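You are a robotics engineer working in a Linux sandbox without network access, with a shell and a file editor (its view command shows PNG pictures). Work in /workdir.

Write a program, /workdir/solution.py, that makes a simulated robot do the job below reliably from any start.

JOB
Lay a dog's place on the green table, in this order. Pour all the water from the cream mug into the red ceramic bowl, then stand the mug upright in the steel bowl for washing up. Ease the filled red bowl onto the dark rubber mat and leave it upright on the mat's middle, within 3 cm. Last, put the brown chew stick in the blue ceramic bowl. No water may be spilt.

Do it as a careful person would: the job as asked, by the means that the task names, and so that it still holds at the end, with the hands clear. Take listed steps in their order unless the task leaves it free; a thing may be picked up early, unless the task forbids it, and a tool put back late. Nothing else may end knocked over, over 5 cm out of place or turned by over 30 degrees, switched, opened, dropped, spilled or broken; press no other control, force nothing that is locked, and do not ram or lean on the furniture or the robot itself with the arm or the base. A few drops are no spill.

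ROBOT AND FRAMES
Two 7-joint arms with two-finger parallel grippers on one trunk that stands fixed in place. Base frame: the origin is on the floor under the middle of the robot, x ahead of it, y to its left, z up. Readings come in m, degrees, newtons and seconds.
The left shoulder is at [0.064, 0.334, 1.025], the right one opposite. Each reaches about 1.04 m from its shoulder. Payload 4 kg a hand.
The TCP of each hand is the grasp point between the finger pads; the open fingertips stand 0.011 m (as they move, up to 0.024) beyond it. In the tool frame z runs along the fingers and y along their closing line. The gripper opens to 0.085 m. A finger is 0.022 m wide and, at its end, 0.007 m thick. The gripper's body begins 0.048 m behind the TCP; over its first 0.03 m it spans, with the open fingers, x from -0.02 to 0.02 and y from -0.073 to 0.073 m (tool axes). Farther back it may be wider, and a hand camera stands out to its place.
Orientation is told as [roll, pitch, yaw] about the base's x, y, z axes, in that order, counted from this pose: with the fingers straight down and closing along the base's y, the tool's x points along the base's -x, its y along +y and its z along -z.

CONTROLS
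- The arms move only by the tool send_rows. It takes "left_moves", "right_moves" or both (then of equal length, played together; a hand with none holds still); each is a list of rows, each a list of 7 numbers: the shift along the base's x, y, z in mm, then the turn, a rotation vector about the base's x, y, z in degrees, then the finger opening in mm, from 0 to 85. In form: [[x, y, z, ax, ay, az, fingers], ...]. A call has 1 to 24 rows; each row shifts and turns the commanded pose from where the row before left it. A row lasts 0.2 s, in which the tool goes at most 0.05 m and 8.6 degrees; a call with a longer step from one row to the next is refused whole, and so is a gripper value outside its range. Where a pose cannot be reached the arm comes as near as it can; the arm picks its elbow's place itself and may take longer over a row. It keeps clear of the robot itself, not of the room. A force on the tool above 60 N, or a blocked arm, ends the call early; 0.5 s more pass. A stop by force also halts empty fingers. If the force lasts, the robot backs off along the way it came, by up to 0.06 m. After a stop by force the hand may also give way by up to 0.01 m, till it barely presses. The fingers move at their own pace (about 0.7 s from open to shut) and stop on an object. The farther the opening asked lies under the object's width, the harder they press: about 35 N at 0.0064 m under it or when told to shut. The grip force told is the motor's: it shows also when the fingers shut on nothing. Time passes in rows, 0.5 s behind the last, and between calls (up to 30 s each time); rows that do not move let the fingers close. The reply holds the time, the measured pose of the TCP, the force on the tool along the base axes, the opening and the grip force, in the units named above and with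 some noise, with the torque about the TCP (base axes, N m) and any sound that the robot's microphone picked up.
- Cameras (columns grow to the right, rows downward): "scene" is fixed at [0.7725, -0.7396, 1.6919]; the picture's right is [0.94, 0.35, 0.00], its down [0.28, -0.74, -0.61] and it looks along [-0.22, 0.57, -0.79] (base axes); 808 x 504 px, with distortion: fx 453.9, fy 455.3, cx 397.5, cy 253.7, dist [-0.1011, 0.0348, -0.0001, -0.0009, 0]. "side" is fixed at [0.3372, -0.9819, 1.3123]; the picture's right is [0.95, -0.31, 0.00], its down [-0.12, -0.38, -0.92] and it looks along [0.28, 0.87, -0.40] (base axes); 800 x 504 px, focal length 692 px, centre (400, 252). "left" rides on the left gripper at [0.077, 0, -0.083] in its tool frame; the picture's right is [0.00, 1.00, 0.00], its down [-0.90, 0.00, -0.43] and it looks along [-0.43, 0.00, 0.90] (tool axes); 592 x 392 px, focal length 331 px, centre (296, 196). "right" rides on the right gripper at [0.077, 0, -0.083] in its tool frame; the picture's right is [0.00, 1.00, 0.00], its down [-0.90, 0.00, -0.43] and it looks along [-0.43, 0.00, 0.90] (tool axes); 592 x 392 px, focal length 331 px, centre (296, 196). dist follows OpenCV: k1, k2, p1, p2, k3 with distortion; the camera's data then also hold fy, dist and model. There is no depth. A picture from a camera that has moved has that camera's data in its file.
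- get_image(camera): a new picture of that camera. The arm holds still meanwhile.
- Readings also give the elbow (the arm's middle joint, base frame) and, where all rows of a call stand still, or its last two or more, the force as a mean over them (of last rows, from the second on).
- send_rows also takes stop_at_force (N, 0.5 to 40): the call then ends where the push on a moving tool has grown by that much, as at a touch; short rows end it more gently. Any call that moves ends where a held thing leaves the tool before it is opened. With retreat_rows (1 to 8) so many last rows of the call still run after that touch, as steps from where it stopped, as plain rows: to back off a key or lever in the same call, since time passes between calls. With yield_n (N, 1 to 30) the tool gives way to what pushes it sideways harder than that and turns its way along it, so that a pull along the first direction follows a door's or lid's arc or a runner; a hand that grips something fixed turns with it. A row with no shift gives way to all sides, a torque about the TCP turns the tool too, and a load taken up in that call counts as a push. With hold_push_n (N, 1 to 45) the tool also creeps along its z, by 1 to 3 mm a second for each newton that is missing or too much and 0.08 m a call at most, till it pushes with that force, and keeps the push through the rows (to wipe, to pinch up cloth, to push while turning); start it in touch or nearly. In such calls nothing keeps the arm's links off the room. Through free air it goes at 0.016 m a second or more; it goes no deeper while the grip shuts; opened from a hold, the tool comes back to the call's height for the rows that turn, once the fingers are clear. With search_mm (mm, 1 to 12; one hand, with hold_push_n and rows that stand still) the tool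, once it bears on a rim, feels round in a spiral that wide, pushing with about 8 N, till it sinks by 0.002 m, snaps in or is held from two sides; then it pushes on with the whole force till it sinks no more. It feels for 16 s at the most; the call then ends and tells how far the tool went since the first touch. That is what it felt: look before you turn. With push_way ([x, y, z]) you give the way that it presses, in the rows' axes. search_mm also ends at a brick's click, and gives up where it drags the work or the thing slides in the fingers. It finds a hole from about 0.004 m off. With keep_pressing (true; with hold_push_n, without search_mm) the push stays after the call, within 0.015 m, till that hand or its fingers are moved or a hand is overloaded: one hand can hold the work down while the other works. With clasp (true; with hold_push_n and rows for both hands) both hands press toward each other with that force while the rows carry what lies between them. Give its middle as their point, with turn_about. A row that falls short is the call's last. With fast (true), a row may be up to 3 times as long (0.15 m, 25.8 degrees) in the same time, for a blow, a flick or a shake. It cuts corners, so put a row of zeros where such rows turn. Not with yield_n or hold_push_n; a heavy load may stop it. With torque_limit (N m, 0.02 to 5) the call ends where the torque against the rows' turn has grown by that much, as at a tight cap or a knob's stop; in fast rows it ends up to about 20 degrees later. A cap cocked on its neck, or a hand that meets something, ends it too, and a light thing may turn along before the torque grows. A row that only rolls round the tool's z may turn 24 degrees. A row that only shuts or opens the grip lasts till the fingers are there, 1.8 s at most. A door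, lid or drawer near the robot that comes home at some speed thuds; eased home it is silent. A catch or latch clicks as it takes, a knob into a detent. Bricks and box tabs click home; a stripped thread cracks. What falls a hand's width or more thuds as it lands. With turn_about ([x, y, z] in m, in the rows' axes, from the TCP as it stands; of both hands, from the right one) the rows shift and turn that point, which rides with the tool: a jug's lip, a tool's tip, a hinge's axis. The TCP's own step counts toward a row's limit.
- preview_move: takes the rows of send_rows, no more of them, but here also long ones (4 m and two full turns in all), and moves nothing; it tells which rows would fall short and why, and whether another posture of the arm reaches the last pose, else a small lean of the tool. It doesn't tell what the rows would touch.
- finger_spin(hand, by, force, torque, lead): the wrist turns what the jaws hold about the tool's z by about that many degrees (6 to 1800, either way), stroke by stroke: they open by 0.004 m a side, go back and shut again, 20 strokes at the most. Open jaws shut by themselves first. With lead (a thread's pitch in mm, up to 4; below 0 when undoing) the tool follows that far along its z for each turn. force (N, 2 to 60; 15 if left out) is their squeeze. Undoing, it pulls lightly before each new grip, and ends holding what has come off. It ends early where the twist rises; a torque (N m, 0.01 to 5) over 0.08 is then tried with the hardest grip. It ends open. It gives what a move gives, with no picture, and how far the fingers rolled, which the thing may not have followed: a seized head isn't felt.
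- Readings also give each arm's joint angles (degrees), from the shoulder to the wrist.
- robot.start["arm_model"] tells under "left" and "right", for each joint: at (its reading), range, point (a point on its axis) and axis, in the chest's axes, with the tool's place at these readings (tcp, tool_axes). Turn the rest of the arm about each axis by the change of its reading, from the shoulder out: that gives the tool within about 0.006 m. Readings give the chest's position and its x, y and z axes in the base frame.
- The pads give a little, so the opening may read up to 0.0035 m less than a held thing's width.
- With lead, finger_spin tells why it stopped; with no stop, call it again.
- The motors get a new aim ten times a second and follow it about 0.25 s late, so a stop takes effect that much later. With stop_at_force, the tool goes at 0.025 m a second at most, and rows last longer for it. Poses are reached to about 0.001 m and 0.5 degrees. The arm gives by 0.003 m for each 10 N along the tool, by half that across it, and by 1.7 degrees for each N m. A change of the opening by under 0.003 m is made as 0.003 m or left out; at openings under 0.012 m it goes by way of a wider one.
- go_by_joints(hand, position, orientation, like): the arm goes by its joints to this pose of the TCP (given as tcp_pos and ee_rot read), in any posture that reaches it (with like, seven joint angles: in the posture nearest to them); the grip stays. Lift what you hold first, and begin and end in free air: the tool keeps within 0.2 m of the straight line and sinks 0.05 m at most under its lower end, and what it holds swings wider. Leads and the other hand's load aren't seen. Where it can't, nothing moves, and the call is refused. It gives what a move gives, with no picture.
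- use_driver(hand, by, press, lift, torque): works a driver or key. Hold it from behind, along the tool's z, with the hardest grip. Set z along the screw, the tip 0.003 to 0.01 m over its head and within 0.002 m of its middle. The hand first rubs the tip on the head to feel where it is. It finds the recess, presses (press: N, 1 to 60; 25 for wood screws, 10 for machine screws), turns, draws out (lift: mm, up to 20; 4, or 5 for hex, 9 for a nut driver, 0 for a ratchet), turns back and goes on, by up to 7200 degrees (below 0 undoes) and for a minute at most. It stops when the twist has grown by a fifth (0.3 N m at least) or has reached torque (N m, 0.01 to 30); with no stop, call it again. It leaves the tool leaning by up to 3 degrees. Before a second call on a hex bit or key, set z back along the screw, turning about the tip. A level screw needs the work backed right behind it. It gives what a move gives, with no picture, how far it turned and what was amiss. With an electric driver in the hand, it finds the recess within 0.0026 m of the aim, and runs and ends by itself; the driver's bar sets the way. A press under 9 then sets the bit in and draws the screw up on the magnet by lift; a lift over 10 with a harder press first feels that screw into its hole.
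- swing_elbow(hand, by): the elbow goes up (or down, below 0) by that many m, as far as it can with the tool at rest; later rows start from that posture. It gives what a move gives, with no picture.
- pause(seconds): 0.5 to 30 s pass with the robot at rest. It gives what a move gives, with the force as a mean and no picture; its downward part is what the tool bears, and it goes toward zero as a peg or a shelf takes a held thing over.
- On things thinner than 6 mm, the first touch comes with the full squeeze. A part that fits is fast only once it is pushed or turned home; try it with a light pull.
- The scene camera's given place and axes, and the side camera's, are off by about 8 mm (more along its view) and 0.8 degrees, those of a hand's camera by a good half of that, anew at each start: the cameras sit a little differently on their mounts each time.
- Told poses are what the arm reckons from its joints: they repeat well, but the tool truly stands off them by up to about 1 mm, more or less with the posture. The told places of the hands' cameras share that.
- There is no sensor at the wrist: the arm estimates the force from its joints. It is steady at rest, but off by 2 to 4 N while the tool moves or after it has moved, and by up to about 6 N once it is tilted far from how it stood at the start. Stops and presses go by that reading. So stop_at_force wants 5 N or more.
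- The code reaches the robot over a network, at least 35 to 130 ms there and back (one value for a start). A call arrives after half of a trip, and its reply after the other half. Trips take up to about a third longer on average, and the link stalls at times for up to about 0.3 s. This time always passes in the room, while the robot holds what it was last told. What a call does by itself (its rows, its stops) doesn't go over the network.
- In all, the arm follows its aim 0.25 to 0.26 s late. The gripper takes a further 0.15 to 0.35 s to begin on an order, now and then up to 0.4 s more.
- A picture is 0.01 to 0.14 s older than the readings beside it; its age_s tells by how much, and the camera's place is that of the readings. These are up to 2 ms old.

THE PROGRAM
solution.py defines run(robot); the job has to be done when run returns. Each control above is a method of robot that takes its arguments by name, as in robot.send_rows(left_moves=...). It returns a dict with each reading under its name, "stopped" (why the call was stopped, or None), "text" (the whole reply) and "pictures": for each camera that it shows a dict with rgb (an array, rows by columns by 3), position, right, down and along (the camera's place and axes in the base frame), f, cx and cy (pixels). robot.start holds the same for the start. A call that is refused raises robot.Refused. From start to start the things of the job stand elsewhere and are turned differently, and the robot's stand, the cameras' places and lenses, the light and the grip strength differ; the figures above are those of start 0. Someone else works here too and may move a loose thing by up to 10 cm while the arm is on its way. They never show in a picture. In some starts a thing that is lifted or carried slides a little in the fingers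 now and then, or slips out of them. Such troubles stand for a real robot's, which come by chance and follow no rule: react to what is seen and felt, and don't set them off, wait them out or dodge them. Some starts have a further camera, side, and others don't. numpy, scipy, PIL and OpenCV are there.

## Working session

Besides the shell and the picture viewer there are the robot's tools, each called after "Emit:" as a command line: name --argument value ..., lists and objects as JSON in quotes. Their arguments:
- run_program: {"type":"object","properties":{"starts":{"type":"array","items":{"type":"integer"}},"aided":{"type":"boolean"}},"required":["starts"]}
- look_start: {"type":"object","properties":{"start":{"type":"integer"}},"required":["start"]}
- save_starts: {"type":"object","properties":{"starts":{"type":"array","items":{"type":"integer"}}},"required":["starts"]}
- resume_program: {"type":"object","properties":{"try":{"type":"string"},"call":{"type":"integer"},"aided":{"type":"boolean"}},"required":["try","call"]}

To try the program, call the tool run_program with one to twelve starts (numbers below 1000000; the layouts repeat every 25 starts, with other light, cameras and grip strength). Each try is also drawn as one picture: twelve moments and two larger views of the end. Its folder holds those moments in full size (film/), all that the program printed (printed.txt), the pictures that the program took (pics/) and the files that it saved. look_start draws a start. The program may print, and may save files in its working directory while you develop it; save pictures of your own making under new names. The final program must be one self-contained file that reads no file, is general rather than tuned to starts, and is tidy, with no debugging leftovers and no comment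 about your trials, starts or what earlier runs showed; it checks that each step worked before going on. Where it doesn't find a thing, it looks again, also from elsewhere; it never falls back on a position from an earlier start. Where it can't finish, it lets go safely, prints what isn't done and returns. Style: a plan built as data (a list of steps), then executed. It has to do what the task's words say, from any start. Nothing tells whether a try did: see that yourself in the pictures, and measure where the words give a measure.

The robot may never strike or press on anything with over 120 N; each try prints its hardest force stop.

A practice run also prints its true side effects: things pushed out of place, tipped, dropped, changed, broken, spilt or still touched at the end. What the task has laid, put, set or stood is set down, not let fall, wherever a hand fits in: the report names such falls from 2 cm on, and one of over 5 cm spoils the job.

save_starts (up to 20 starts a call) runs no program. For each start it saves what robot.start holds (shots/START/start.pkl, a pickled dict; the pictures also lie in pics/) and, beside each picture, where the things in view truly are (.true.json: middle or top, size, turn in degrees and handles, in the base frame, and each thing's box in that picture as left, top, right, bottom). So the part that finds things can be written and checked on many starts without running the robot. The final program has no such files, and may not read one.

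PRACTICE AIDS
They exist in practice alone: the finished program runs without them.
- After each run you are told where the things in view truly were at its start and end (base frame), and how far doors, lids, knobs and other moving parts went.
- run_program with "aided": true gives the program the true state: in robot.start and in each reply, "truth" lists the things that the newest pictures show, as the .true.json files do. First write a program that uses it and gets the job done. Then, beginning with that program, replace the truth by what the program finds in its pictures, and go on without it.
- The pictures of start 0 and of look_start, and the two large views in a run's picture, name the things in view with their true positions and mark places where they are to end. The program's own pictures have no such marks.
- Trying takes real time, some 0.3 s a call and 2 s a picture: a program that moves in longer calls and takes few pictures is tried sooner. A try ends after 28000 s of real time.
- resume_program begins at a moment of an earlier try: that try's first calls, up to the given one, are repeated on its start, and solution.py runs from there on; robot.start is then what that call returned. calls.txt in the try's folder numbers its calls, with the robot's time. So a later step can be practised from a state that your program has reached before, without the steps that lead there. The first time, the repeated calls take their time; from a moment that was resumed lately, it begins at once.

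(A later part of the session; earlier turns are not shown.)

```bash
cd /workdir && wc -l dev/p*.py && cat dev/p0_head.py dev/p3_job.py
```

```text
  178 dev/p0_head.py
  519 dev/p1_see.py
  211 dev/p2_plan.py
  671 dev/p3_job.py
 1579 total
"""Lay a dog's place: pour the mug into the red bowl, stand the mug in the steel bowl,
ease the red bowl onto the mat and put the chew stick in the blue bowl.

Lengths are in metres and angles in degrees (joint angles in radians). A pose is a 4 x 4 matrix
in the base frame. Every motion is first rehearsed on a model of the arm and of the room.
"""
from collections import Counter
from dataclasses import dataclass, field, replace
from itertools import product
from typing import Callable

import cv2
import numpy as np
from scipy.optimize import least_squares
from scipy.spatial.transform import Rotation

HANDS = ("right", "left")
TABLE_Z = 0.80
OPEN = 0.085


@dataclass(frozen=True)
class Vessel:
    """An upright round thing."""
    radius: float
    foot_radius: float
    height: float
    floor: float


VESSELS = {
    "mug": Vessel(0.040, 0.038, 0.094, 0.006),
    "red bowl": Vessel(0.075, 0.052, 0.045, 0.005),
    "blue bowl": Vessel(0.075, 0.052, 0.045, 0.005),
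    "steel bowl": Vessel(0.080, 0.056, 0.048, 0.002),
}
MUG, BOWL = VESSELS["mug"], VESSELS["red bowl"]
HANDLE_REACH = 0.077
MAT_SIZE = (0.26, 0.19, 0.002)
STICK_SIZE = (0.12, 0.016, 0.016)


@dataclass(frozen=True)
class Home:
    """Where a thing belongs: on what, how near to its middle it rests on it, and how high above the table."""
    support: str
    reach: float
    lift: float


HOMES = {
    "mug": Home("steel bowl", 0.04, 0.004),
    "red bowl": Home("mat", 0.08, MAT_SIZE[2]),
    "stick": Home("blue bowl", 0.05, 0.016),
}


class Setback(Exception):
    """A step did not go as planned; it may be tried again."""


class Moved(Setback):
    """A thing has been moved, so that the motion has to be planned anew."""


class Impossible(Exception):
    """The job cannot be taken any further."""


# ---------------------------------------------------------------- geometry

def shift(x=0.0, y=0.0, z=0.0):
    pose = np.eye(4)
    pose[:3, 3] = x, y, z
    return pose


def turn(axis, degrees):
    i, j = {"x": (1, 2), "y": (2, 0), "z": (0, 1)}[axis]
    c, s = np.cos(np.radians(degrees)), np.sin(np.radians(degrees))
    pose = np.eye(4)
    pose[i, i], pose[i, j], pose[j, i], pose[j, j] = c, -s, s, c
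    return pose


def nudge(values):
    """The pose given by a shift and a rotation vector (radians)."""
    pose = shift(*values[:3])
    pose[:3, :3] = cv2.Rodrigues(np.array(values[3:6]))[0]
    return pose


def standing(xy, height=0.0, yaw=0.0):
    """The pose of an upright thing whose foot is `height` above the table."""
    return shift(xy[0], xy[1], TABLE_Z + height) @ turn("z", yaw)


def leaning(lean):
    """Fingers down, then leant toward +x, with the hand's camera on the upper side."""
    return turn("y", -lean) @ turn("x", 180)


def raised(pose, height):
    return shift(z=height) @ pose


def carry_points(pose, points):
    return np.asarray(points) @ np.swapaxes(pose[..., :3, :3], -1, -2) + pose[..., None, :3, 3]


def wrap(degrees, period=360.0):
    return (degrees + period / 2) % period - period / 2


def heading(degrees):
    return np.stack([np.cos(np.radians(degrees)), np.sin(np.radians(degrees))], axis=-1)


def bearing(vector):
    return np.degrees(np.arctan2(vector[1], vector[0]))


def yaw_of(pose):
    return bearing(pose[:2, 0])


def tilt_of(pose):
    return np.degrees(np.arccos(np.clip(pose[2, 2], -1, 1)))


def distance(a, b):
    return float(np.linalg.norm(np.asarray(a) - b))


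def differ(a, b, length, angle):
    """Whether two poses lie more than a length or an angle apart."""
    return Path([a, b]).durations(length, angle)[0] > 1


def at_height(xy, z):
    """Points with one more coordinate."""
    return np.concatenate([xy, np.full(xy.shape[:-1] + (1,), z)], axis=-1)


def grid(low, high, step):
    return np.stack(np.meshgrid(*(np.arange(a, b, step) for a, b in zip(low, high)), indexing="ij"), axis=-1)


def ring(radius, z=0.0, count=72):
    return np.c_[radius * heading(np.arange(count) * 360 / count), np.full(count, z)]


class Path:
    """Straight moves and shortest turns through a list of poses."""

    def __init__(self, poses):
        self.poses = np.array(poses)
        axes = self.poses[:, :3, :3]
        self.shifts = np.diff(self.poses[:, :3, 3], axis=0)
        self.turns = Rotation.from_matrix(axes[1:] @ axes[:-1].transpose(0, 2, 1)).as_rotvec()

    def durations(self, speed, turn_speed):
        return np.maximum(np.linalg.norm(self.shifts, axis=1) / speed,
                          np.degrees(np.linalg.norm(self.turns, axis=1)) / turn_speed) + 1e-9

    def at(self, times, durations):
        index = np.interp(times, np.r_[0, np.cumsum(durations)], np.arange(len(self.poses)))
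        leg = np.minimum(index.astype(int), len(durations) - 1)
        part = (index - leg)[:, None]
        poses = self.poses[leg]
        poses[:, :3, :3] = Rotation.from_rotvec(self.turns[leg] * part).as_matrix() @ poses[:, :3, :3]
        poses[:, :3, 3] += self.shifts[leg] * part
        return poses

    def steps(self, length=0.035, angle=9.0):
        durations = self.durations(length, angle)
        count = int(np.ceil(durations.sum()))
        return self.at(np.arange(1, count + 1) * durations.sum() / count, durations)


# ---------------------------------------------------------------- the robot

class Rig:
    """The robot's controls, in terms of poses."""
    ROW_TIME = 0.2

    def __init__(self, robot):
        self.robot, self.state = robot, dict(robot.start)
        self.arms = {hand: Arm(robot.start, hand) for hand in HANDS}
        self.asked = dict.fromkeys(HANDS, OPEN)

    def call(self, control, **arguments):
        try:
            reply = getattr(self.robot, control)(**arguments)
        except self.robot.Refused as refusal:
            raise Setback(f"{control} was refused: {refusal}") from refusal
        self.state.update(reply)
        return reply

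    def pose(self, hand):
        pose = shift(*self.state[f"{hand}_tcp_pos"])
        pose[:3, :3] = Rotation.from_euler("xyz", self.state[f"{hand}_ee_rot"], degrees=True).as_matrix()
        return pose @ turn("y", 180)

    def joints(self, hand):
        return np.radians(self.state[f"{hand}_joint angles"])

    def width(self, hand):
        return self.state[f"{hand}_opening"]

    def upward_force(self, hand):
        return self.state[f"{hand}_wrist_force"][2]

    def balls(self, hand):
        """Balls round the arm and its hand, as they stand."""
        _, points, _ = self.arms[hand].frames(self.joints(hand)[None])
        balls = hand_balls(self.width(hand))
        links = np.r_[link_points(points)[0], [[*points[0, 0, :2], z] for z in (0.8, 0.9)]]
        return np.r_[np.c_[carry_points(self.pose(hand), balls[:, :3]), balls[:, 3]], at_height(links, 0.06)]

    def send(self, hand, rows, touch=None):
        arguments = {f"{hand}_moves": at_height(rows, self.asked[hand] * 1000).tolist()}
        if touch:
            arguments["stop_at_force"] = touch
        return self.call("send_rows", **arguments)["stopped"]

    def move(self, hand, poses, speed=0.2, turn_speed=35.0, touch=None):
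        """Go through the poses, starting and stopping softly. With touch (N), tell whether a touch ended it."""
        path = Path([self.pose(hand), *poses])
        durations = path.durations(speed * self.ROW_TIME, turn_speed * self.ROW_TIME)
        calls = int(np.ceil(durations.sum() / 21))
        share = durations.sum() / calls
        count = int(np.ceil(share)) + 3
        pace = np.minimum(4, np.minimum(np.arange(1, count + 1), np.arange(count, 0, -1)))
        for call in range(calls):
            goals = path.at((call + np.cumsum(pace) / pace.sum()) * share, durations)
            rows = Path([self.pose(hand), *goals])
            stopped = self.send(hand, np.c_[rows.shifts * 1000, np.degrees(rows.turns)], touch)
            if stopped and touch:
                return True
            if stopped:
                raise Setback(stopped)
            if differ(self.pose(hand), goals[-1], 0.008, 3.0):
                raise Setback(f"the {hand} hand fell short of its goal")
        return False

    def grip(self, hand, opening):
        if opening != self.asked[hand]:
            self.asked[hand] = opening
            self.send(hand, np.zeros((1, 6)))

    def repose(self, hand, pose, joints):
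        """Go by the joints to a pose in free air, in the given posture; tell whether there was a way."""
        if np.abs(joints - self.joints(hand)).max() < 0.05:
            return True
        angles = Rotation.from_matrix((pose @ turn("y", 180))[:3, :3]).as_euler("xyz", degrees=True)
        try:
            reply = self.call("go_by_joints", hand=hand, position=pose[:3, 3].tolist(), orientation=angles.tolist(),
                              like=np.degrees(joints).tolist())
        except Setback:
            return False
        if reply["stopped"]:
            raise Setback(reply["stopped"])
        return True


# ---------------------------------------------------------------- handling things

@dataclass(frozen=True)
class Handling:
    """How a thing is taken and carried."""
    opening: float      # of the fingers on their way to the thing
    grip: float         # the opening asked for in the grip
    widths: tuple       # the least and the most that the opening reads in a good grip
    slack: tuple        # the slide and the tilt in the fingers that call for a new grip
    speed: float
    turn_speed: float
    balls: np.ndarray


HANDLING = {
    "mug": Handling(OPEN, 0.0, (0.072, 0.083), (0.012, 18.0), 0.09, 22.0,
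                    at_height(np.r_[ring(0.034, 0.005, 12), ring(0.034, 0.089, 12)], 0.005)),
    "red bowl": Handling(0.030, 0.0, (0.002, 0.012), (0.009, 12.0), 0.05, 12.0,
                         at_height(np.r_[ring(0.070, 0.040, 24), ring(0.047, 0.005, 16)], 0.005)),
    # The stick is brittle, so the fingers do not shut on it with their full force.
    "stick": Handling(0.032, 0.011, (0.0125, 0.024), (0.020, 25.0), 0.12, 30.0,
                      np.array([(x, 0, 0.008, 0.008) for x in np.linspace(-0.052, 0.052, 7)])),
}
STANDOFF = 0.10         # from a grasp back along the fingers
JUST_CLEAR = 0.017      # height of a thing that is carried low
OVER_BOWLS = 0.063      # height of a thing that is carried over the bowls
GUARD_FORCE, TOUCH_FORCE = 8.0, 6.0
LEG_TIME = 3.0          # seconds of carrying between two looks at the load


@dataclass
class Hold:
    """A thing in a hand, with the tool's pose in the thing's frame: as it was taken, and now."""
    name: str
    hand: str
    first_grasp: np.ndarray
    grasp: np.ndarray

    @property
    def spoilt(self):
        """Whether the thing has slid or tipped too far in the fingers. A turn about its own axis does no harm."""
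        slide, tilt = HANDLING[self.name].slack
        before, now = ((np.hypot(*grasp[:2, 3]), grasp[2, 3]) for grasp in (self.first_grasp, self.grasp))
        return distance(before, now) > slide or tilt_of(self.first_grasp @ np.linalg.inv(self.grasp)) > tilt


def other(hand):
    return HANDS[1 - HANDS.index(hand)]


def choose(courses, purpose):
    if not courses:
        raise Setback(f"no way was found to {purpose}")
    return best(courses, 1)[0]


def level(pose, height):
    """The upright pose over the same spot, at a height above the table."""
    return standing(pose[:2, 3], height, yaw_of(pose))


class Job:
    """What is known of the robot and the table, and the motions that all steps share."""

    def __init__(self, robot):
        self.rig, self.eyes = Rig(robot), Eyes(robot.start)
        self.hold = None
        self.surveyed = self.poured = False
        self.set_down, self.tried = set(), []
        self.eyes.see_table([self.view(camera, picture) for camera, picture in robot.start["pictures"].items()])

    # Looking

    def view(self, camera, picture):
        view = self.eyes.view(camera, picture)
        for hand in HANDS:
            view.hide(self.rig.balls(hand))
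        return view

    def look(self, camera):
        return self.view(camera, self.rig.call("get_image", camera=camera)["pictures"][camera])

    def watch(self, name, planned, view):
        """Tell whether the view, or else a fixed camera, shows a thing; it must be near its planned pose."""
        for camera in (None, *self.eyes.fixed_cameras):
            view = self.look(camera) if camera else view
            if self.hold:
                view.clear = view.without(carry_points(self.held_pose(), SHAPES[self.hold.name].hull(0.004)))
            if self.eyes.follow(name, view):
                if differ(planned, self.eyes.pose(name), 0.010, 10.0):
                    raise Moved(f"the {name} has been moved")
                return True
        return False

    def survey(self, lookouts):
        """Look down on the table from each hand's lookouts; return the names of the things that were not found."""
        views = [self.look(camera) for camera in self.eyes.fixed_cameras]
        for hand, spots in lookouts.items():
            for ahead, aside, yaw in spots:
                if self.go_near(hand, standing(self.eyes.table.mean(axis=0) + [ahead, aside], 0.39, yaw) @ leaning(25)):
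                    views.append(self.look(hand))
            self.park(hand)
        return self.eyes.survey(views)

    # Rehearsing

    def room(self, hand, ignored=None):
        tubes = []
        for name in sorted(set(self.eyes.places) - {ignored, "mat", self.hold and self.hold.name}):
            pose = self.eyes.pose(name)
            if name == "stick":
                parts = [(x, -1.0, 0.011) for x in np.linspace(-0.052, 0.052, 7)]
            elif name == "mug":
                parts = [(0.0, -1.0, MUG.radius), (HANDLE_REACH - 0.012, -1.0, 0.014)]
            else:
                parts = [(0.0, VESSELS[name].radius - 0.018, VESSELS[name].radius)]
            tubes += [(*(pose @ [x, 0, 0, 1])[:2], inner, outer, pose[2, 3] + SHAPES[name].height)
                      for x, inner, outer in parts]
        mast = [(0.0, 0.0, z, 0.06) for z in np.arange(0.8, 1.8, 0.1)]
        return Room(self.eyes.table, self.eyes.clutter, tubes, np.r_[mast, self.rig.balls(other(hand))])

    def here(self, hand):
        grasp = self.hold.grasp if self.hold else np.eye(4)
        return [Course(self.rig.arms[hand], self.rig.joints(hand), self.rig.pose(hand), grasp)]

    def ways_up(self, course):
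        """Ways from a low pose to the free air, away from the wall, where the arm may change its posture."""
        x, _, z = course.pose[:3, 3]
        back = min(0.0, self.eyes.table[1, 0] - 0.30 - x)
        for height, outward in product((1.09, 1.16), (0.0, 0.08)):
            away = course.pose[:2, 3] - course.arm.shoulder[:2]
            aside = outward * away / np.linalg.norm(away) if back == 0 else (back, 0.0)
            rise = max(height - z, 0.0)
            steps = shift(z=min(rise, 0.06)), shift(*aside, rise)
< truncated lines 406-526 >
...for reach in (0.005, 0.012, 0.024))
        grasp, share = max(fits, key=lambda fit: fit[1])
        if share > 0.55 and differ(grasp, hold.grasp, 0.003, 3.0):
            hold.grasp = grasp
        return view

    def bring(self, poses, target=None, speed=None, turn_speed=None):
        """Carry the held thing through the poses, with a look at it after each leg.

        On the way to a target, the grip has to stay good and the target in its place; tell whether it was last seen.
        """
        hold, handling = self.hold, HANDLING[self.hold.name]
        pace = speed or handling.speed, turn_speed or handling.turn_speed
        planned = target and self.eyes.pose(target)
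        path = Path([self.held_pose(), *poses])
        durations = path.durations(*pace)
        legs, seen = int(np.ceil(durations.sum() / LEG_TIME)), False
        for times in np.linspace(0, durations.sum(), 16 * legs + 1)[1:].reshape(legs, 16):
            self.rig.move(hold.hand, path.at(times, durations) @ hold.grasp, *pace)
            view = self.look_at_load()
            if target and hold.spoilt:
                raise Setback(f"the {hold.name} is sliding out of the fingers")
            seen = target and self.watch(target, planned, view)
        return seen

    def travel(self, route, target=None):
        """Carry the held thing from stop to stop; tell at which of them the target was seen."""
        return [self.bring([stop], target) for index, stop in enumerate(route, 1)
                if index == len(route) or differ(self.held_pose(), stop, 0.004, 4.0)]

    def lower(self, lift):
        """Lower the held thing until it bears on something; tell whether it then rests `lift` above the table."""
        hold, goal = self.hold, level(self.held_pose(), lift)
        stops = [(raised(goal, 0.010), 0.025)] * bool(self.held_pose()[2, 3] > goal[2, 3] + 0.015)
        for pose, speed in (*stops, (raised(goal, -0.004), 0.008)):
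            if self.rig.move(hold.hand, [pose @ hold.grasp], speed, 10.0, TOUCH_FORCE):
                break
        if not self.still_held():
            raise Setback(f"the {hold.name} has slipped out of the fingers")
        if self.held_pose()[2, 3] < goal[2, 3] + 0.015:
            self.set_down.add(hold.name)
        return hold.name in self.set_down

    def let_go(self):
        """Open the fingers and draw back along them."""
        hold, pose = self.hold, self.held_pose()
        self.eyes.places[hold.name] = np.r_[pose[:2, 3], yaw_of(pose)]
        self.hold, self.surveyed = None, False
        self.rig.grip(hold.hand, HANDLING[hold.name].opening)
        self.rig.move(hold.hand, [self.rig.pose(hold.hand) @ shift(z=-STANDOFF)], 0.06)

    def set_home(self):
        """Set the held thing down on the support that it is over."""
        if not self.lower(HOMES[self.hold.name].lift):
            raise Setback(f"the {self.hold.name} met something on its way down")
        self.let_go()

    def way_to_free_spot(self):
        """The route of the held thing to a free spot nearby; it is empty if the thing is at one, or none is reached."""
        hold, start = self.hold, self.held_pose()
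        room, spots = self.room(hold.hand), grid(start[:2, 3] - 0.24, start[:2, 3] + 0.25, 0.03).reshape(-1, 2)
        gaps = room.free_floor(spots) - HANDLE_REACH

        def options(_):
            for (spot, gap), height in product(zip(spots[gaps > 0], gaps[gaps > 0]), (JUST_CLEAR, OVER_BOWLS)):
                route = [level(start, height), standing(spot, height, yaw_of(start))]
                length = distance(spot, start[:2, 3]) + abs(TABLE_Z + height - start[2, 3])
                yield route, 3 * length + 8 * max(0.04 - gap, 0), {"route": route}

        if start[2, 3] < TABLE_Z + JUST_CLEAR + 0.005 or room.free_floor(start[:2, 3]) > HANDLE_REACH + 0.005:
            return []
        courses = best(self.leave(self.carry(self.here(hold.hand), hold.name, options), hold.name, 0.0), 1)
        return courses[0]["route"] if courses else []

    def put_down(self):
        """Set the held thing down where it can be taken anew."""
        if self.still_held():
            self.travel(self.way_to_free_spot())
            self.lower(0.0)
        self.let_go()


# ---------------------------------------------------------------- the steps

# Rounds of lookouts (ahead, aside, yaw), counted from the table's middle. Differing yaws show how a camera is mounted.
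LOOKOUTS = ({"right": ((-0.04, -0.22, -25), (-0.04, -0.16, 45)), "left": ((-0.04, 0.05, 25), (-0.04, -0.08, -45))},
            {"right": ((-0.14, -0.02, 0), (0.0, -0.32, 0)), "left": ((-0.12, -0.20, -20), (0.0, 0.0, 0))},
            {"right": ((-0.16, -0.36, -30), (-0.05, 0.0, 60)), "left": ((-0.05, 0.25, 0), (-0.16, 0.10, -60))})


def survey_table(job):
    job.clear_hands()
    for lookouts in LOOKOUTS:
        if not (missing := job.survey(lookouts)):
            job.surveyed = True
            return
    raise Impossible("nowhere to be seen: " + ", ".join(missing))


def miss_from_home(job, name, points=((0.0, 0.0, 0.0),)):
    """How far points of a thing that has been set down lie from the middle of its support."""
    support = HOMES[name].support
    if name not in job.set_down or not {name, support} <= job.eyes.places.keys():
        return np.inf
    return max(distance(point[:2], job.eyes.places[support][:2]) for point in carry_points(job.eyes.pose(name), points))


# The mug

DRY_TILTS, LAST_TILT = (0, 28, 54), 112
POUR_RATE = 20.0        # degrees a second; the mug tips in one sweep, since a trickle runs back along its wall


def mug_grasps():
    """Round the mug's body from aslant above, with the handle ahead of the hand or under it."""
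    return [(turn("z", side + off) @ shift(z=0.073) @ leaning(45), abs(off) / 500)
            for side, off in product((0, 180), range(-42, 43, 12))]


def pour_poses(bowl, lip, yaw, swing, tilts):
    """Poses of the mug as it tips over its lip, which stays near the bowl's middle.

    lip is counted from the handle. The mug may swing round as it tips, so that the wrist mainly rolls.
    """
    poses = []
    for tilt in tilts:
        way = yaw + lip + swing * tilt
        height = OVER_BOWLS + max(MUG.height * np.cos(np.radians(tilt)), 0.014)
        poses.append(standing(bowl[:2] - 0.016 * heading(way), height, way) @ turn("y", tilt)
                     @ shift(-MUG.radius, 0, -MUG.height) @ turn("z", -lip))
    return poses


def ways_to_pour(job, courses):
    bowl, tilts = job.eyes.places["red bowl"], np.linspace(0, LAST_TILT, 11)

    def options(course):
        start, facing = course.thing, bearing(course.grasp[:2, 2])
        for side, turned, swing in product((-1, 1), range(-140, 141, 20), (0.0, 0.7)):
            pour = (facing + 50 * side, yaw_of(start) + turned, swing * side)
            if abs(wrap(pour[0])) > 55:
                yield [level(start, OVER_BOWLS), *pour_poses(bowl, *pour, tilts)], abs(turned) / 700, {"pour": pour}

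    def back(course):
        return [(pour_poses(bowl, *course["pour"], tilts[::-1]), 0.0, {})]

    return job.carry(best(job.carry(courses, "mug", options), 40), "mug", back)


def ways_to_steel_bowl(job, courses):
    """The mug stops short of the bowl for a last look, and ends a little off its middle to make room for the handle."""
    def options(course):
        start = course.thing
        for turned in range(-150, 151, 15):
            yaw = yaw_of(start) + turned
            over = standing(job.eyes.places["steel bowl"][:2] - 0.005 * heading(yaw), OVER_BOWLS, yaw)
            short = shift(*(-0.07 * heading(bearing((over @ course.grasp)[:2, 2])))) @ over
            route = [level(start, OVER_BOWLS), short, over]
            yield route, abs(turned) / 900, {"route": route}

    return job.leave(job.carry(courses, "mug", options), "mug", HOMES["mug"].lift)


def pour_water(job):
    def onward(courses):
        return ways_to_steel_bowl(job, ways_to_pour(job, courses))

    def poses(first, last):
        return pour_poses(bowl, *pour, np.linspace(first, last, 2 + int(abs(last - first) / 5)))

    job.take("mug", mug_grasps(), onward)
    courses = ways_to_pour(job, job.here(job.hold.hand))
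    pour = choose(ways_to_steel_bowl(job, courses) or courses, "pour with this grasp")["pour"]
    bowl = job.eyes.places["red bowl"].copy()
    seen = job.travel([level(job.held_pose(), OVER_BOWLS), poses(0, 0)[0]], "red bowl")[-1:]
    try:
        seen += [job.bring(poses(first, last), "red bowl") for first, last in zip(DRY_TILTS, DRY_TILTS[1:])]
        if not any(seen):
            raise Setback("no camera shows the red bowl under the mug")
        job.rig.move(job.hold.hand, np.array(poses(DRY_TILTS[-1], LAST_TILT)) @ job.hold.grasp,
                     turn_speed=POUR_RATE * np.hypot(1, pour[2]))
        job.rig.call("pause", seconds=2.5)
    finally:
        if job.still_held():
            job.bring(poses(tilt_of(job.held_pose()), 0), speed=0.15, turn_speed=30.0)
    job.poured = not mug_shows_water(job.look_at_load(), job.held_pose())


def stand_mug(job):
    job.take("mug", mug_grasps(), lambda courses: ways_to_steel_bowl(job, courses))
    course = choose(ways_to_steel_bowl(job, job.here(job.hold.hand)), "reach the steel bowl with this grasp")
    if not any(job.travel(course["route"], "steel bowl")[-2:]):
        raise Setback("no camera shows the steel bowl before the mug")
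    job.set_home()


# The red bowl

def bowl_grasps():
    """A pinch of the rim, leaning like the bowl's wall."""
    return [(turn("z", way) @ shift(-0.0725, 0, 0.046) @ leaning(16.5) @ turn("z", side), 0.0)
            for way, side in product(range(0, 360, 20), (-90, 90))]


def ways_to_mat(job, courses):
    """The bowl goes just clear of the table, round what is in its way, and over it only if it has to."""
    mat = job.eyes.places["mat"][:2]

    def options(course):
        start, yaw = course.thing[:2, 3], yaw_of(course.thing)
        across = heading(bearing(mat - start) + 90)
        for bend, height, turned in product((0, -0.05, 0.05, -0.1, 0.1), (JUST_CLEAR, OVER_BOWLS), (0, -30, 30)):
            spots = start, (start + mat) / 2 + bend * across, mat
            route = [standing(spot, height, yaw + part * turned) for spot, part in zip(spots, (0, 0.5, 1))]
            yield route, 2 * abs(bend) + 12 * (height - JUST_CLEAR) + abs(turned) / 400, {"route": route}

    return job.leave(job.carry(courses, "red bowl", options), "red bowl", HOMES["red bowl"].lift)


def ease_bowl(job):
    """In short legs, since a bowl that has slid down onto the table would shove the mat along."""
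    job.take("red bowl", bowl_grasps(), lambda courses: ways_to_mat(job, courses))
    hand = job.hold.hand
    course = choose(ways_to_mat(job, job.here(hand)), "reach the mat with this grasp")
    forces = [job.rig.upward_force(hand)]
    for stop in Path([job.held_pose(), *course["route"]]).steps(0.022, 6.0):
        try:
            job.bring([stop], "mat")
        except Moved as moved:
            raise Setback(f"{moved}, perhaps by the red bowl") from moved
        forces.append(job.rig.upward_force(hand))
        if forces[-1] > np.median(forces[:-1]) + 3.5:
            raise Setback("the red bowl no longer hangs free")
    job.set_home()


# The stick

STICK_ENDS = [(side * STICK_SIZE[0] / 2, 0.0, 0.0) for side in (-1, 1)]


def stick_grasps():
    """Across the stick, with the finger tips just above the table; a lean along the stick is preferred to a roll."""
    tips = np.array([(x, side * (width / 2 + 0.005), reach) for x, side in product((-0.009, 0.009), (-1, 1))
                     for width, reach in ((HANDLING["stick"].opening, 0.022), (STICK_SIZE[1], 0.0235))])
    grasps = []
    for way, along, lean, roll in product((0, 180), (0, -0.02), (0, 15, 30, 42, 54), range(-32, 33, 8)):
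        grasp = turn("z", way) @ shift(along, 0, STICK_SIZE[2] / 2) @ turn("x", roll) @ leaning(lean)
        back = (0.002 - carry_points(grasp, tips)[:, 2].min()) / -grasp[2, 2]
        grasps.append((grasp @ shift(z=-back), abs(roll) / 40 + lean / 400 + abs(along) * 3))
    return grasps


def ways_to_blue_bowl(job, courses):
    def options(course):
        for turned in range(-120, 121, 15):
            route = [level(course.thing, OVER_BOWLS),
                     standing(job.eyes.places["blue bowl"], OVER_BOWLS, yaw_of(course.thing) + turned)]
            yield route, abs(turned) / 900, {"route": route}

    return job.leave(job.carry(courses, "stick", options), "stick", HOMES["stick"].lift)


def put_stick(job):
    job.take("stick", stick_grasps(), lambda courses: ways_to_blue_bowl(job, courses))
    course = choose(ways_to_blue_bowl(job, job.here(job.hold.hand)), "reach the blue bowl with this grasp")
    if not job.travel(course["route"], "blue bowl")[-1]:
        raise Setback("no camera shows the blue bowl under the stick")
    job.set_home()


# ---------------------------------------------------------------- the plan

@dataclass(frozen=True)
class Step:
    """An action, the check that it has worked, and how often it may be tried."""
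    name: str
    action: Callable[[Job], None]
    done: Callable[[Job], bool]
    tries: int = 7


PLAN = [
    Step("look over the table with the hands clear", survey_table,
         done=lambda job: job.surveyed, tries=35),
    Step("pour the water into the red bowl", pour_water,
         done=lambda job: job.poured),
    Step("stand the mug in the steel bowl", stand_mug,
         done=lambda job: miss_from_home(job, "mug") < 0.022),
    Step("ease the red bowl onto the mat", ease_bowl,
         done=lambda job: miss_from_home(job, "red bowl") < 0.018),
    Step("put the stick in the blue bowl", put_stick,
         done=lambda job: miss_from_home(job, "stick", STICK_ENDS) < BOWL.radius),
]


def execute(plan, job):
    """Keep doing the first step whose check fails. Letting go of a thing, or a setback, calls for a new look."""
    tries = Counter()
    while step := next((step for step in plan if not step.done(job)), None):
        tries[step] += 1
        if tries[step] > step.tries:
            raise Impossible(f"tried {step.tries} times to {step.name}")
        print(step.name)
        try:
            step.action(job)
        except Setback as setback:
            print(f"  setback: {setback}")
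            if not (job.hold and isinstance(setback, Moved)):
                job.surveyed = False


def let_go_safely(job):
    for _ in range(3):
        try:
            return job.clear_hands()
        except Setback as setback:
            print(f"  setback: {setback}")


def run(robot):
    job = Job(robot)
    try:
        execute(PLAN, job)
        print("the dog's place is laid")
    except Exception as reason:     # whatever stops the job, nothing may be left in the hands
        let_go_safely(job)
        print(f"giving up: {reason}")
        print("not done: " + "; ".join(step.name for step in PLAN[1:] if not step.done(job)))
```

```bash
cd /workdir && sed -n 222,352p dev/p3_job.py
```

```text
            steps = shift(z=min(rise, 0.06)), shift(*aside, rise)
            poses = [course.arm.drawn_in(step @ course.pose) for step in steps]
            yield poses, outward / 4, {"way up": poses}

    def ways_to_take(self, hand, name, grasps):
        """Rehearse coming down to each (grasp, cost) of a thing in each posture. What was tried before costs more."""
        arm, thing = self.rig.arms[hand], self.eyes.pose(name)
        tried = [pose for *what, pose in self.tried if what == [name, hand]]
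        grasps = [(grasp, cost + 0.15 * sum(not differ(thing @ grasp, pose, 0.2, 15.0) for pose in tried))
                  for grasp, cost in grasps if distance((thing @ grasp @ WRIST)[:3], arm.shoulder) < FULL_REACH]
        grasps = sorted(grasps, key=lambda option: option[1])[:60]
        entries = [thing @ grasp @ shift(z=-STANDOFF) for grasp, _ in grasps]
        courses = [Course(arm, joints, entry, grasp, cost=cost, choices={"entry": (entry, joints)})
                   for (grasp, cost), entry, postures in zip(grasps, entries, arm.postures(entries) if entries else [])
                   for joints in postures]
        ways_in, entered = extend(courses, self.room(hand), hand_balls(OPEN), self.ways_up), {}
        for course in sorted(ways_in, key=lambda way: way.ease - way.cost):
            entry, joints = course["entry"]
            entered[joints.tobytes()] = replace(course, pose=entry, joints=joints,
                                                choices={**course.choices, "posture": course.joints})
        return extend(list(entered.values()), self.room(hand, name), hand_balls(HANDLING[name].opening),
                      lambda course: [([thing @ course.grasp], 0.0, {})])

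    def carry(self, courses, name, options):
        """Rehearse each (poses of the thing, cost, choices) of options(course) with the thing in the hand."""
        def tool_options(course):
            return [(np.array(poses) @ course.grasp, cost, choices) for poses, cost, choices in options(course)]

        handling = HANDLING[name]
        return courses and extend(courses, self.room(courses[0].arm.hand, name), hand_balls(np.mean(handling.widths)),
                                  tool_options, handling.balls)

    def leave(self, courses, name, lift):
        """Rehearse lowering the thing until it rests `lift` above the table, and drawing back from it."""
        def options(course):
            goal = level(course.thing, lift) @ course.grasp
            return [([goal, goal @ shift(z=-STANDOFF)], 0.0, {})]

        return courses and extend(best(courses, 60), self.room(courses[0].arm.hand, name),
                                  hand_balls(HANDLING[name].opening), options)

    # Moving the empty hands

    def go_near(self, hand, pose):
        """Go to a pose in free air, or as near as the arm comes without stretching; tell whether there was a way."""
        arm = self.rig.arms[hand]
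        pose, joints = arm.drawn_in(pose), np.radians([[0, 15, 0, 80, 0, 70, 0]])
        for _ in range(30):
            joints, _ = arm.step(joints, pose[None])
        return self.rig.repose(hand, pose, joints[0])

    def park(self, hand):
        """Rise into the free air and wait at the hand's own side."""
        x, _, z = self.rig.pose(hand)[:3, 3]
        if z < 1.08 or x > self.eyes.table[1, 0] - 0.28:
            here = self.here(hand)
            ways = best(extend(here, self.room(hand), hand_balls(self.rig.width(hand)), self.ways_up), 1)
            self.rig.move(hand, ways[0]["way up"] if ways else next(self.ways_up(here[0]))[0], 0.15)
        self.go_near(hand, shift(0.30, 1.55 * self.rig.arms[hand].shoulder[1], 1.22) @ leaning(10))
        self.rig.grip(hand, OPEN)

    def clear_hands(self):
        """Put down what is held and take both hands out of the way."""
        if self.hold:
            self.put_down()
        for hand in sorted(HANDS, key=lambda hand: self.rig.pose(hand)[2, 3]):
            self.park(hand)

    # Taking, carrying and setting down

    def take(self, name, grasps, onward):
        """Take a thing, unless it is held, with the hand, grasp and posture that suit onward(courses) best."""
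        if self.hold:
            return
        courses = [course for hand in HANDS for course in onward(best(self.ways_to_take(hand, name, grasps), 40))]
        for course in best(courses, 8):
            if self.rig.repose(course.arm.hand, course["way up"][-1], course["posture"]):
                break
        else:
            raise Setback(f"no way was found to take the {name} to where it belongs")
        rig, hand, handling, planned = self.rig, course.arm.hand, HANDLING[name], self.eyes.pose(name)
        self.set_down.discard(name)
        self.tried.append((name, hand, planned @ course.grasp))
        rig.move(hand, [course["way up"][0], course["entry"][0]])
        try:
            rig.grip(hand, handling.opening)
            self.watch(name, planned, self.look(hand))
            for standoff in (0.065, 0.04, 0.02, 0.0):
                if rig.move(hand, [self.eyes.pose(name) @ course.grasp @ shift(z=-standoff)], 0.04, touch=GUARD_FORCE):
                    raise Setback(f"the hand touched something on its way to the {name}")
                if not self.watch(name, planned, self.look(hand)) and not self.eyes.lift(name, planned[:2, 3]):
                    raise Setback(f"no camera shows the {name} before the hand")
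            rig.grip(hand, handling.grip)
            if not handling.widths[0] < rig.width(hand) < handling.widths[1]:
                rig.grip(hand, handling.opening)
                raise Setback(f"the fingers missed the {name}")
        except Setback:
            rig.move(hand, [course["entry"][0]], 0.06)
            raise
        grasp = np.linalg.inv(self.eyes.pose(name)) @ rig.pose(hand)
        self.hold = Hold(name, hand, grasp, grasp)
        self.eyes.forget(name)
        self.bring([raised(self.held_pose(), JUST_CLEAR)], speed=0.015)

    def held_pose(self):
        return self.rig.pose(self.hold.hand) @ np.linalg.inv(self.hold.grasp)

    def still_held(self):
        return self.rig.width(self.hold.hand) > HANDLING[self.hold.name].widths[0]

    def look_at_load(self):
        """See that the thing is still in the fingers, and how it lies in them."""
        hold = self.hold
        if not self.still_held():
            raise Setback(f"the {hold.name} has slipped out of the fingers")
        view, shape, tool = self.look(hold.hand), SHAPES[hold.name], self.rig.pose(hold.hand)
        edges, pivot = [(shape.colour, at_height(shape.top, shape.height), at_height(shape.normals, 0.0))], 0.10
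        if hold.name == "mug" and self.poured:
            edges.append(("light", ring(0.035, MUG.floor, 24), -ring(1.0, count=24)))
        elif hold.name == "mug":
            pivot = 0.02    # only the mug's dark floor shows how it has pivoted, and the water hides that
        fits = (fit_grasp(view, edges, pivot, tool, hold.grasp, reach) for reach in (0.005, 0.012, 0.024))
        grasp, share = max(fits, key=lambda fit: fit[1])
        if share > 0.55 and differ(grasp, hold.grasp, 0.003, 3.0):
            hold.grasp = grasp
        return view

    def bring(self, poses, target=None, speed=None, turn_speed=None):
        """Carry the held thing through the poses, with a look at it after each leg.

        On the way to a target, the grip has to stay good and the target in its place; tell whether it was last seen.
```

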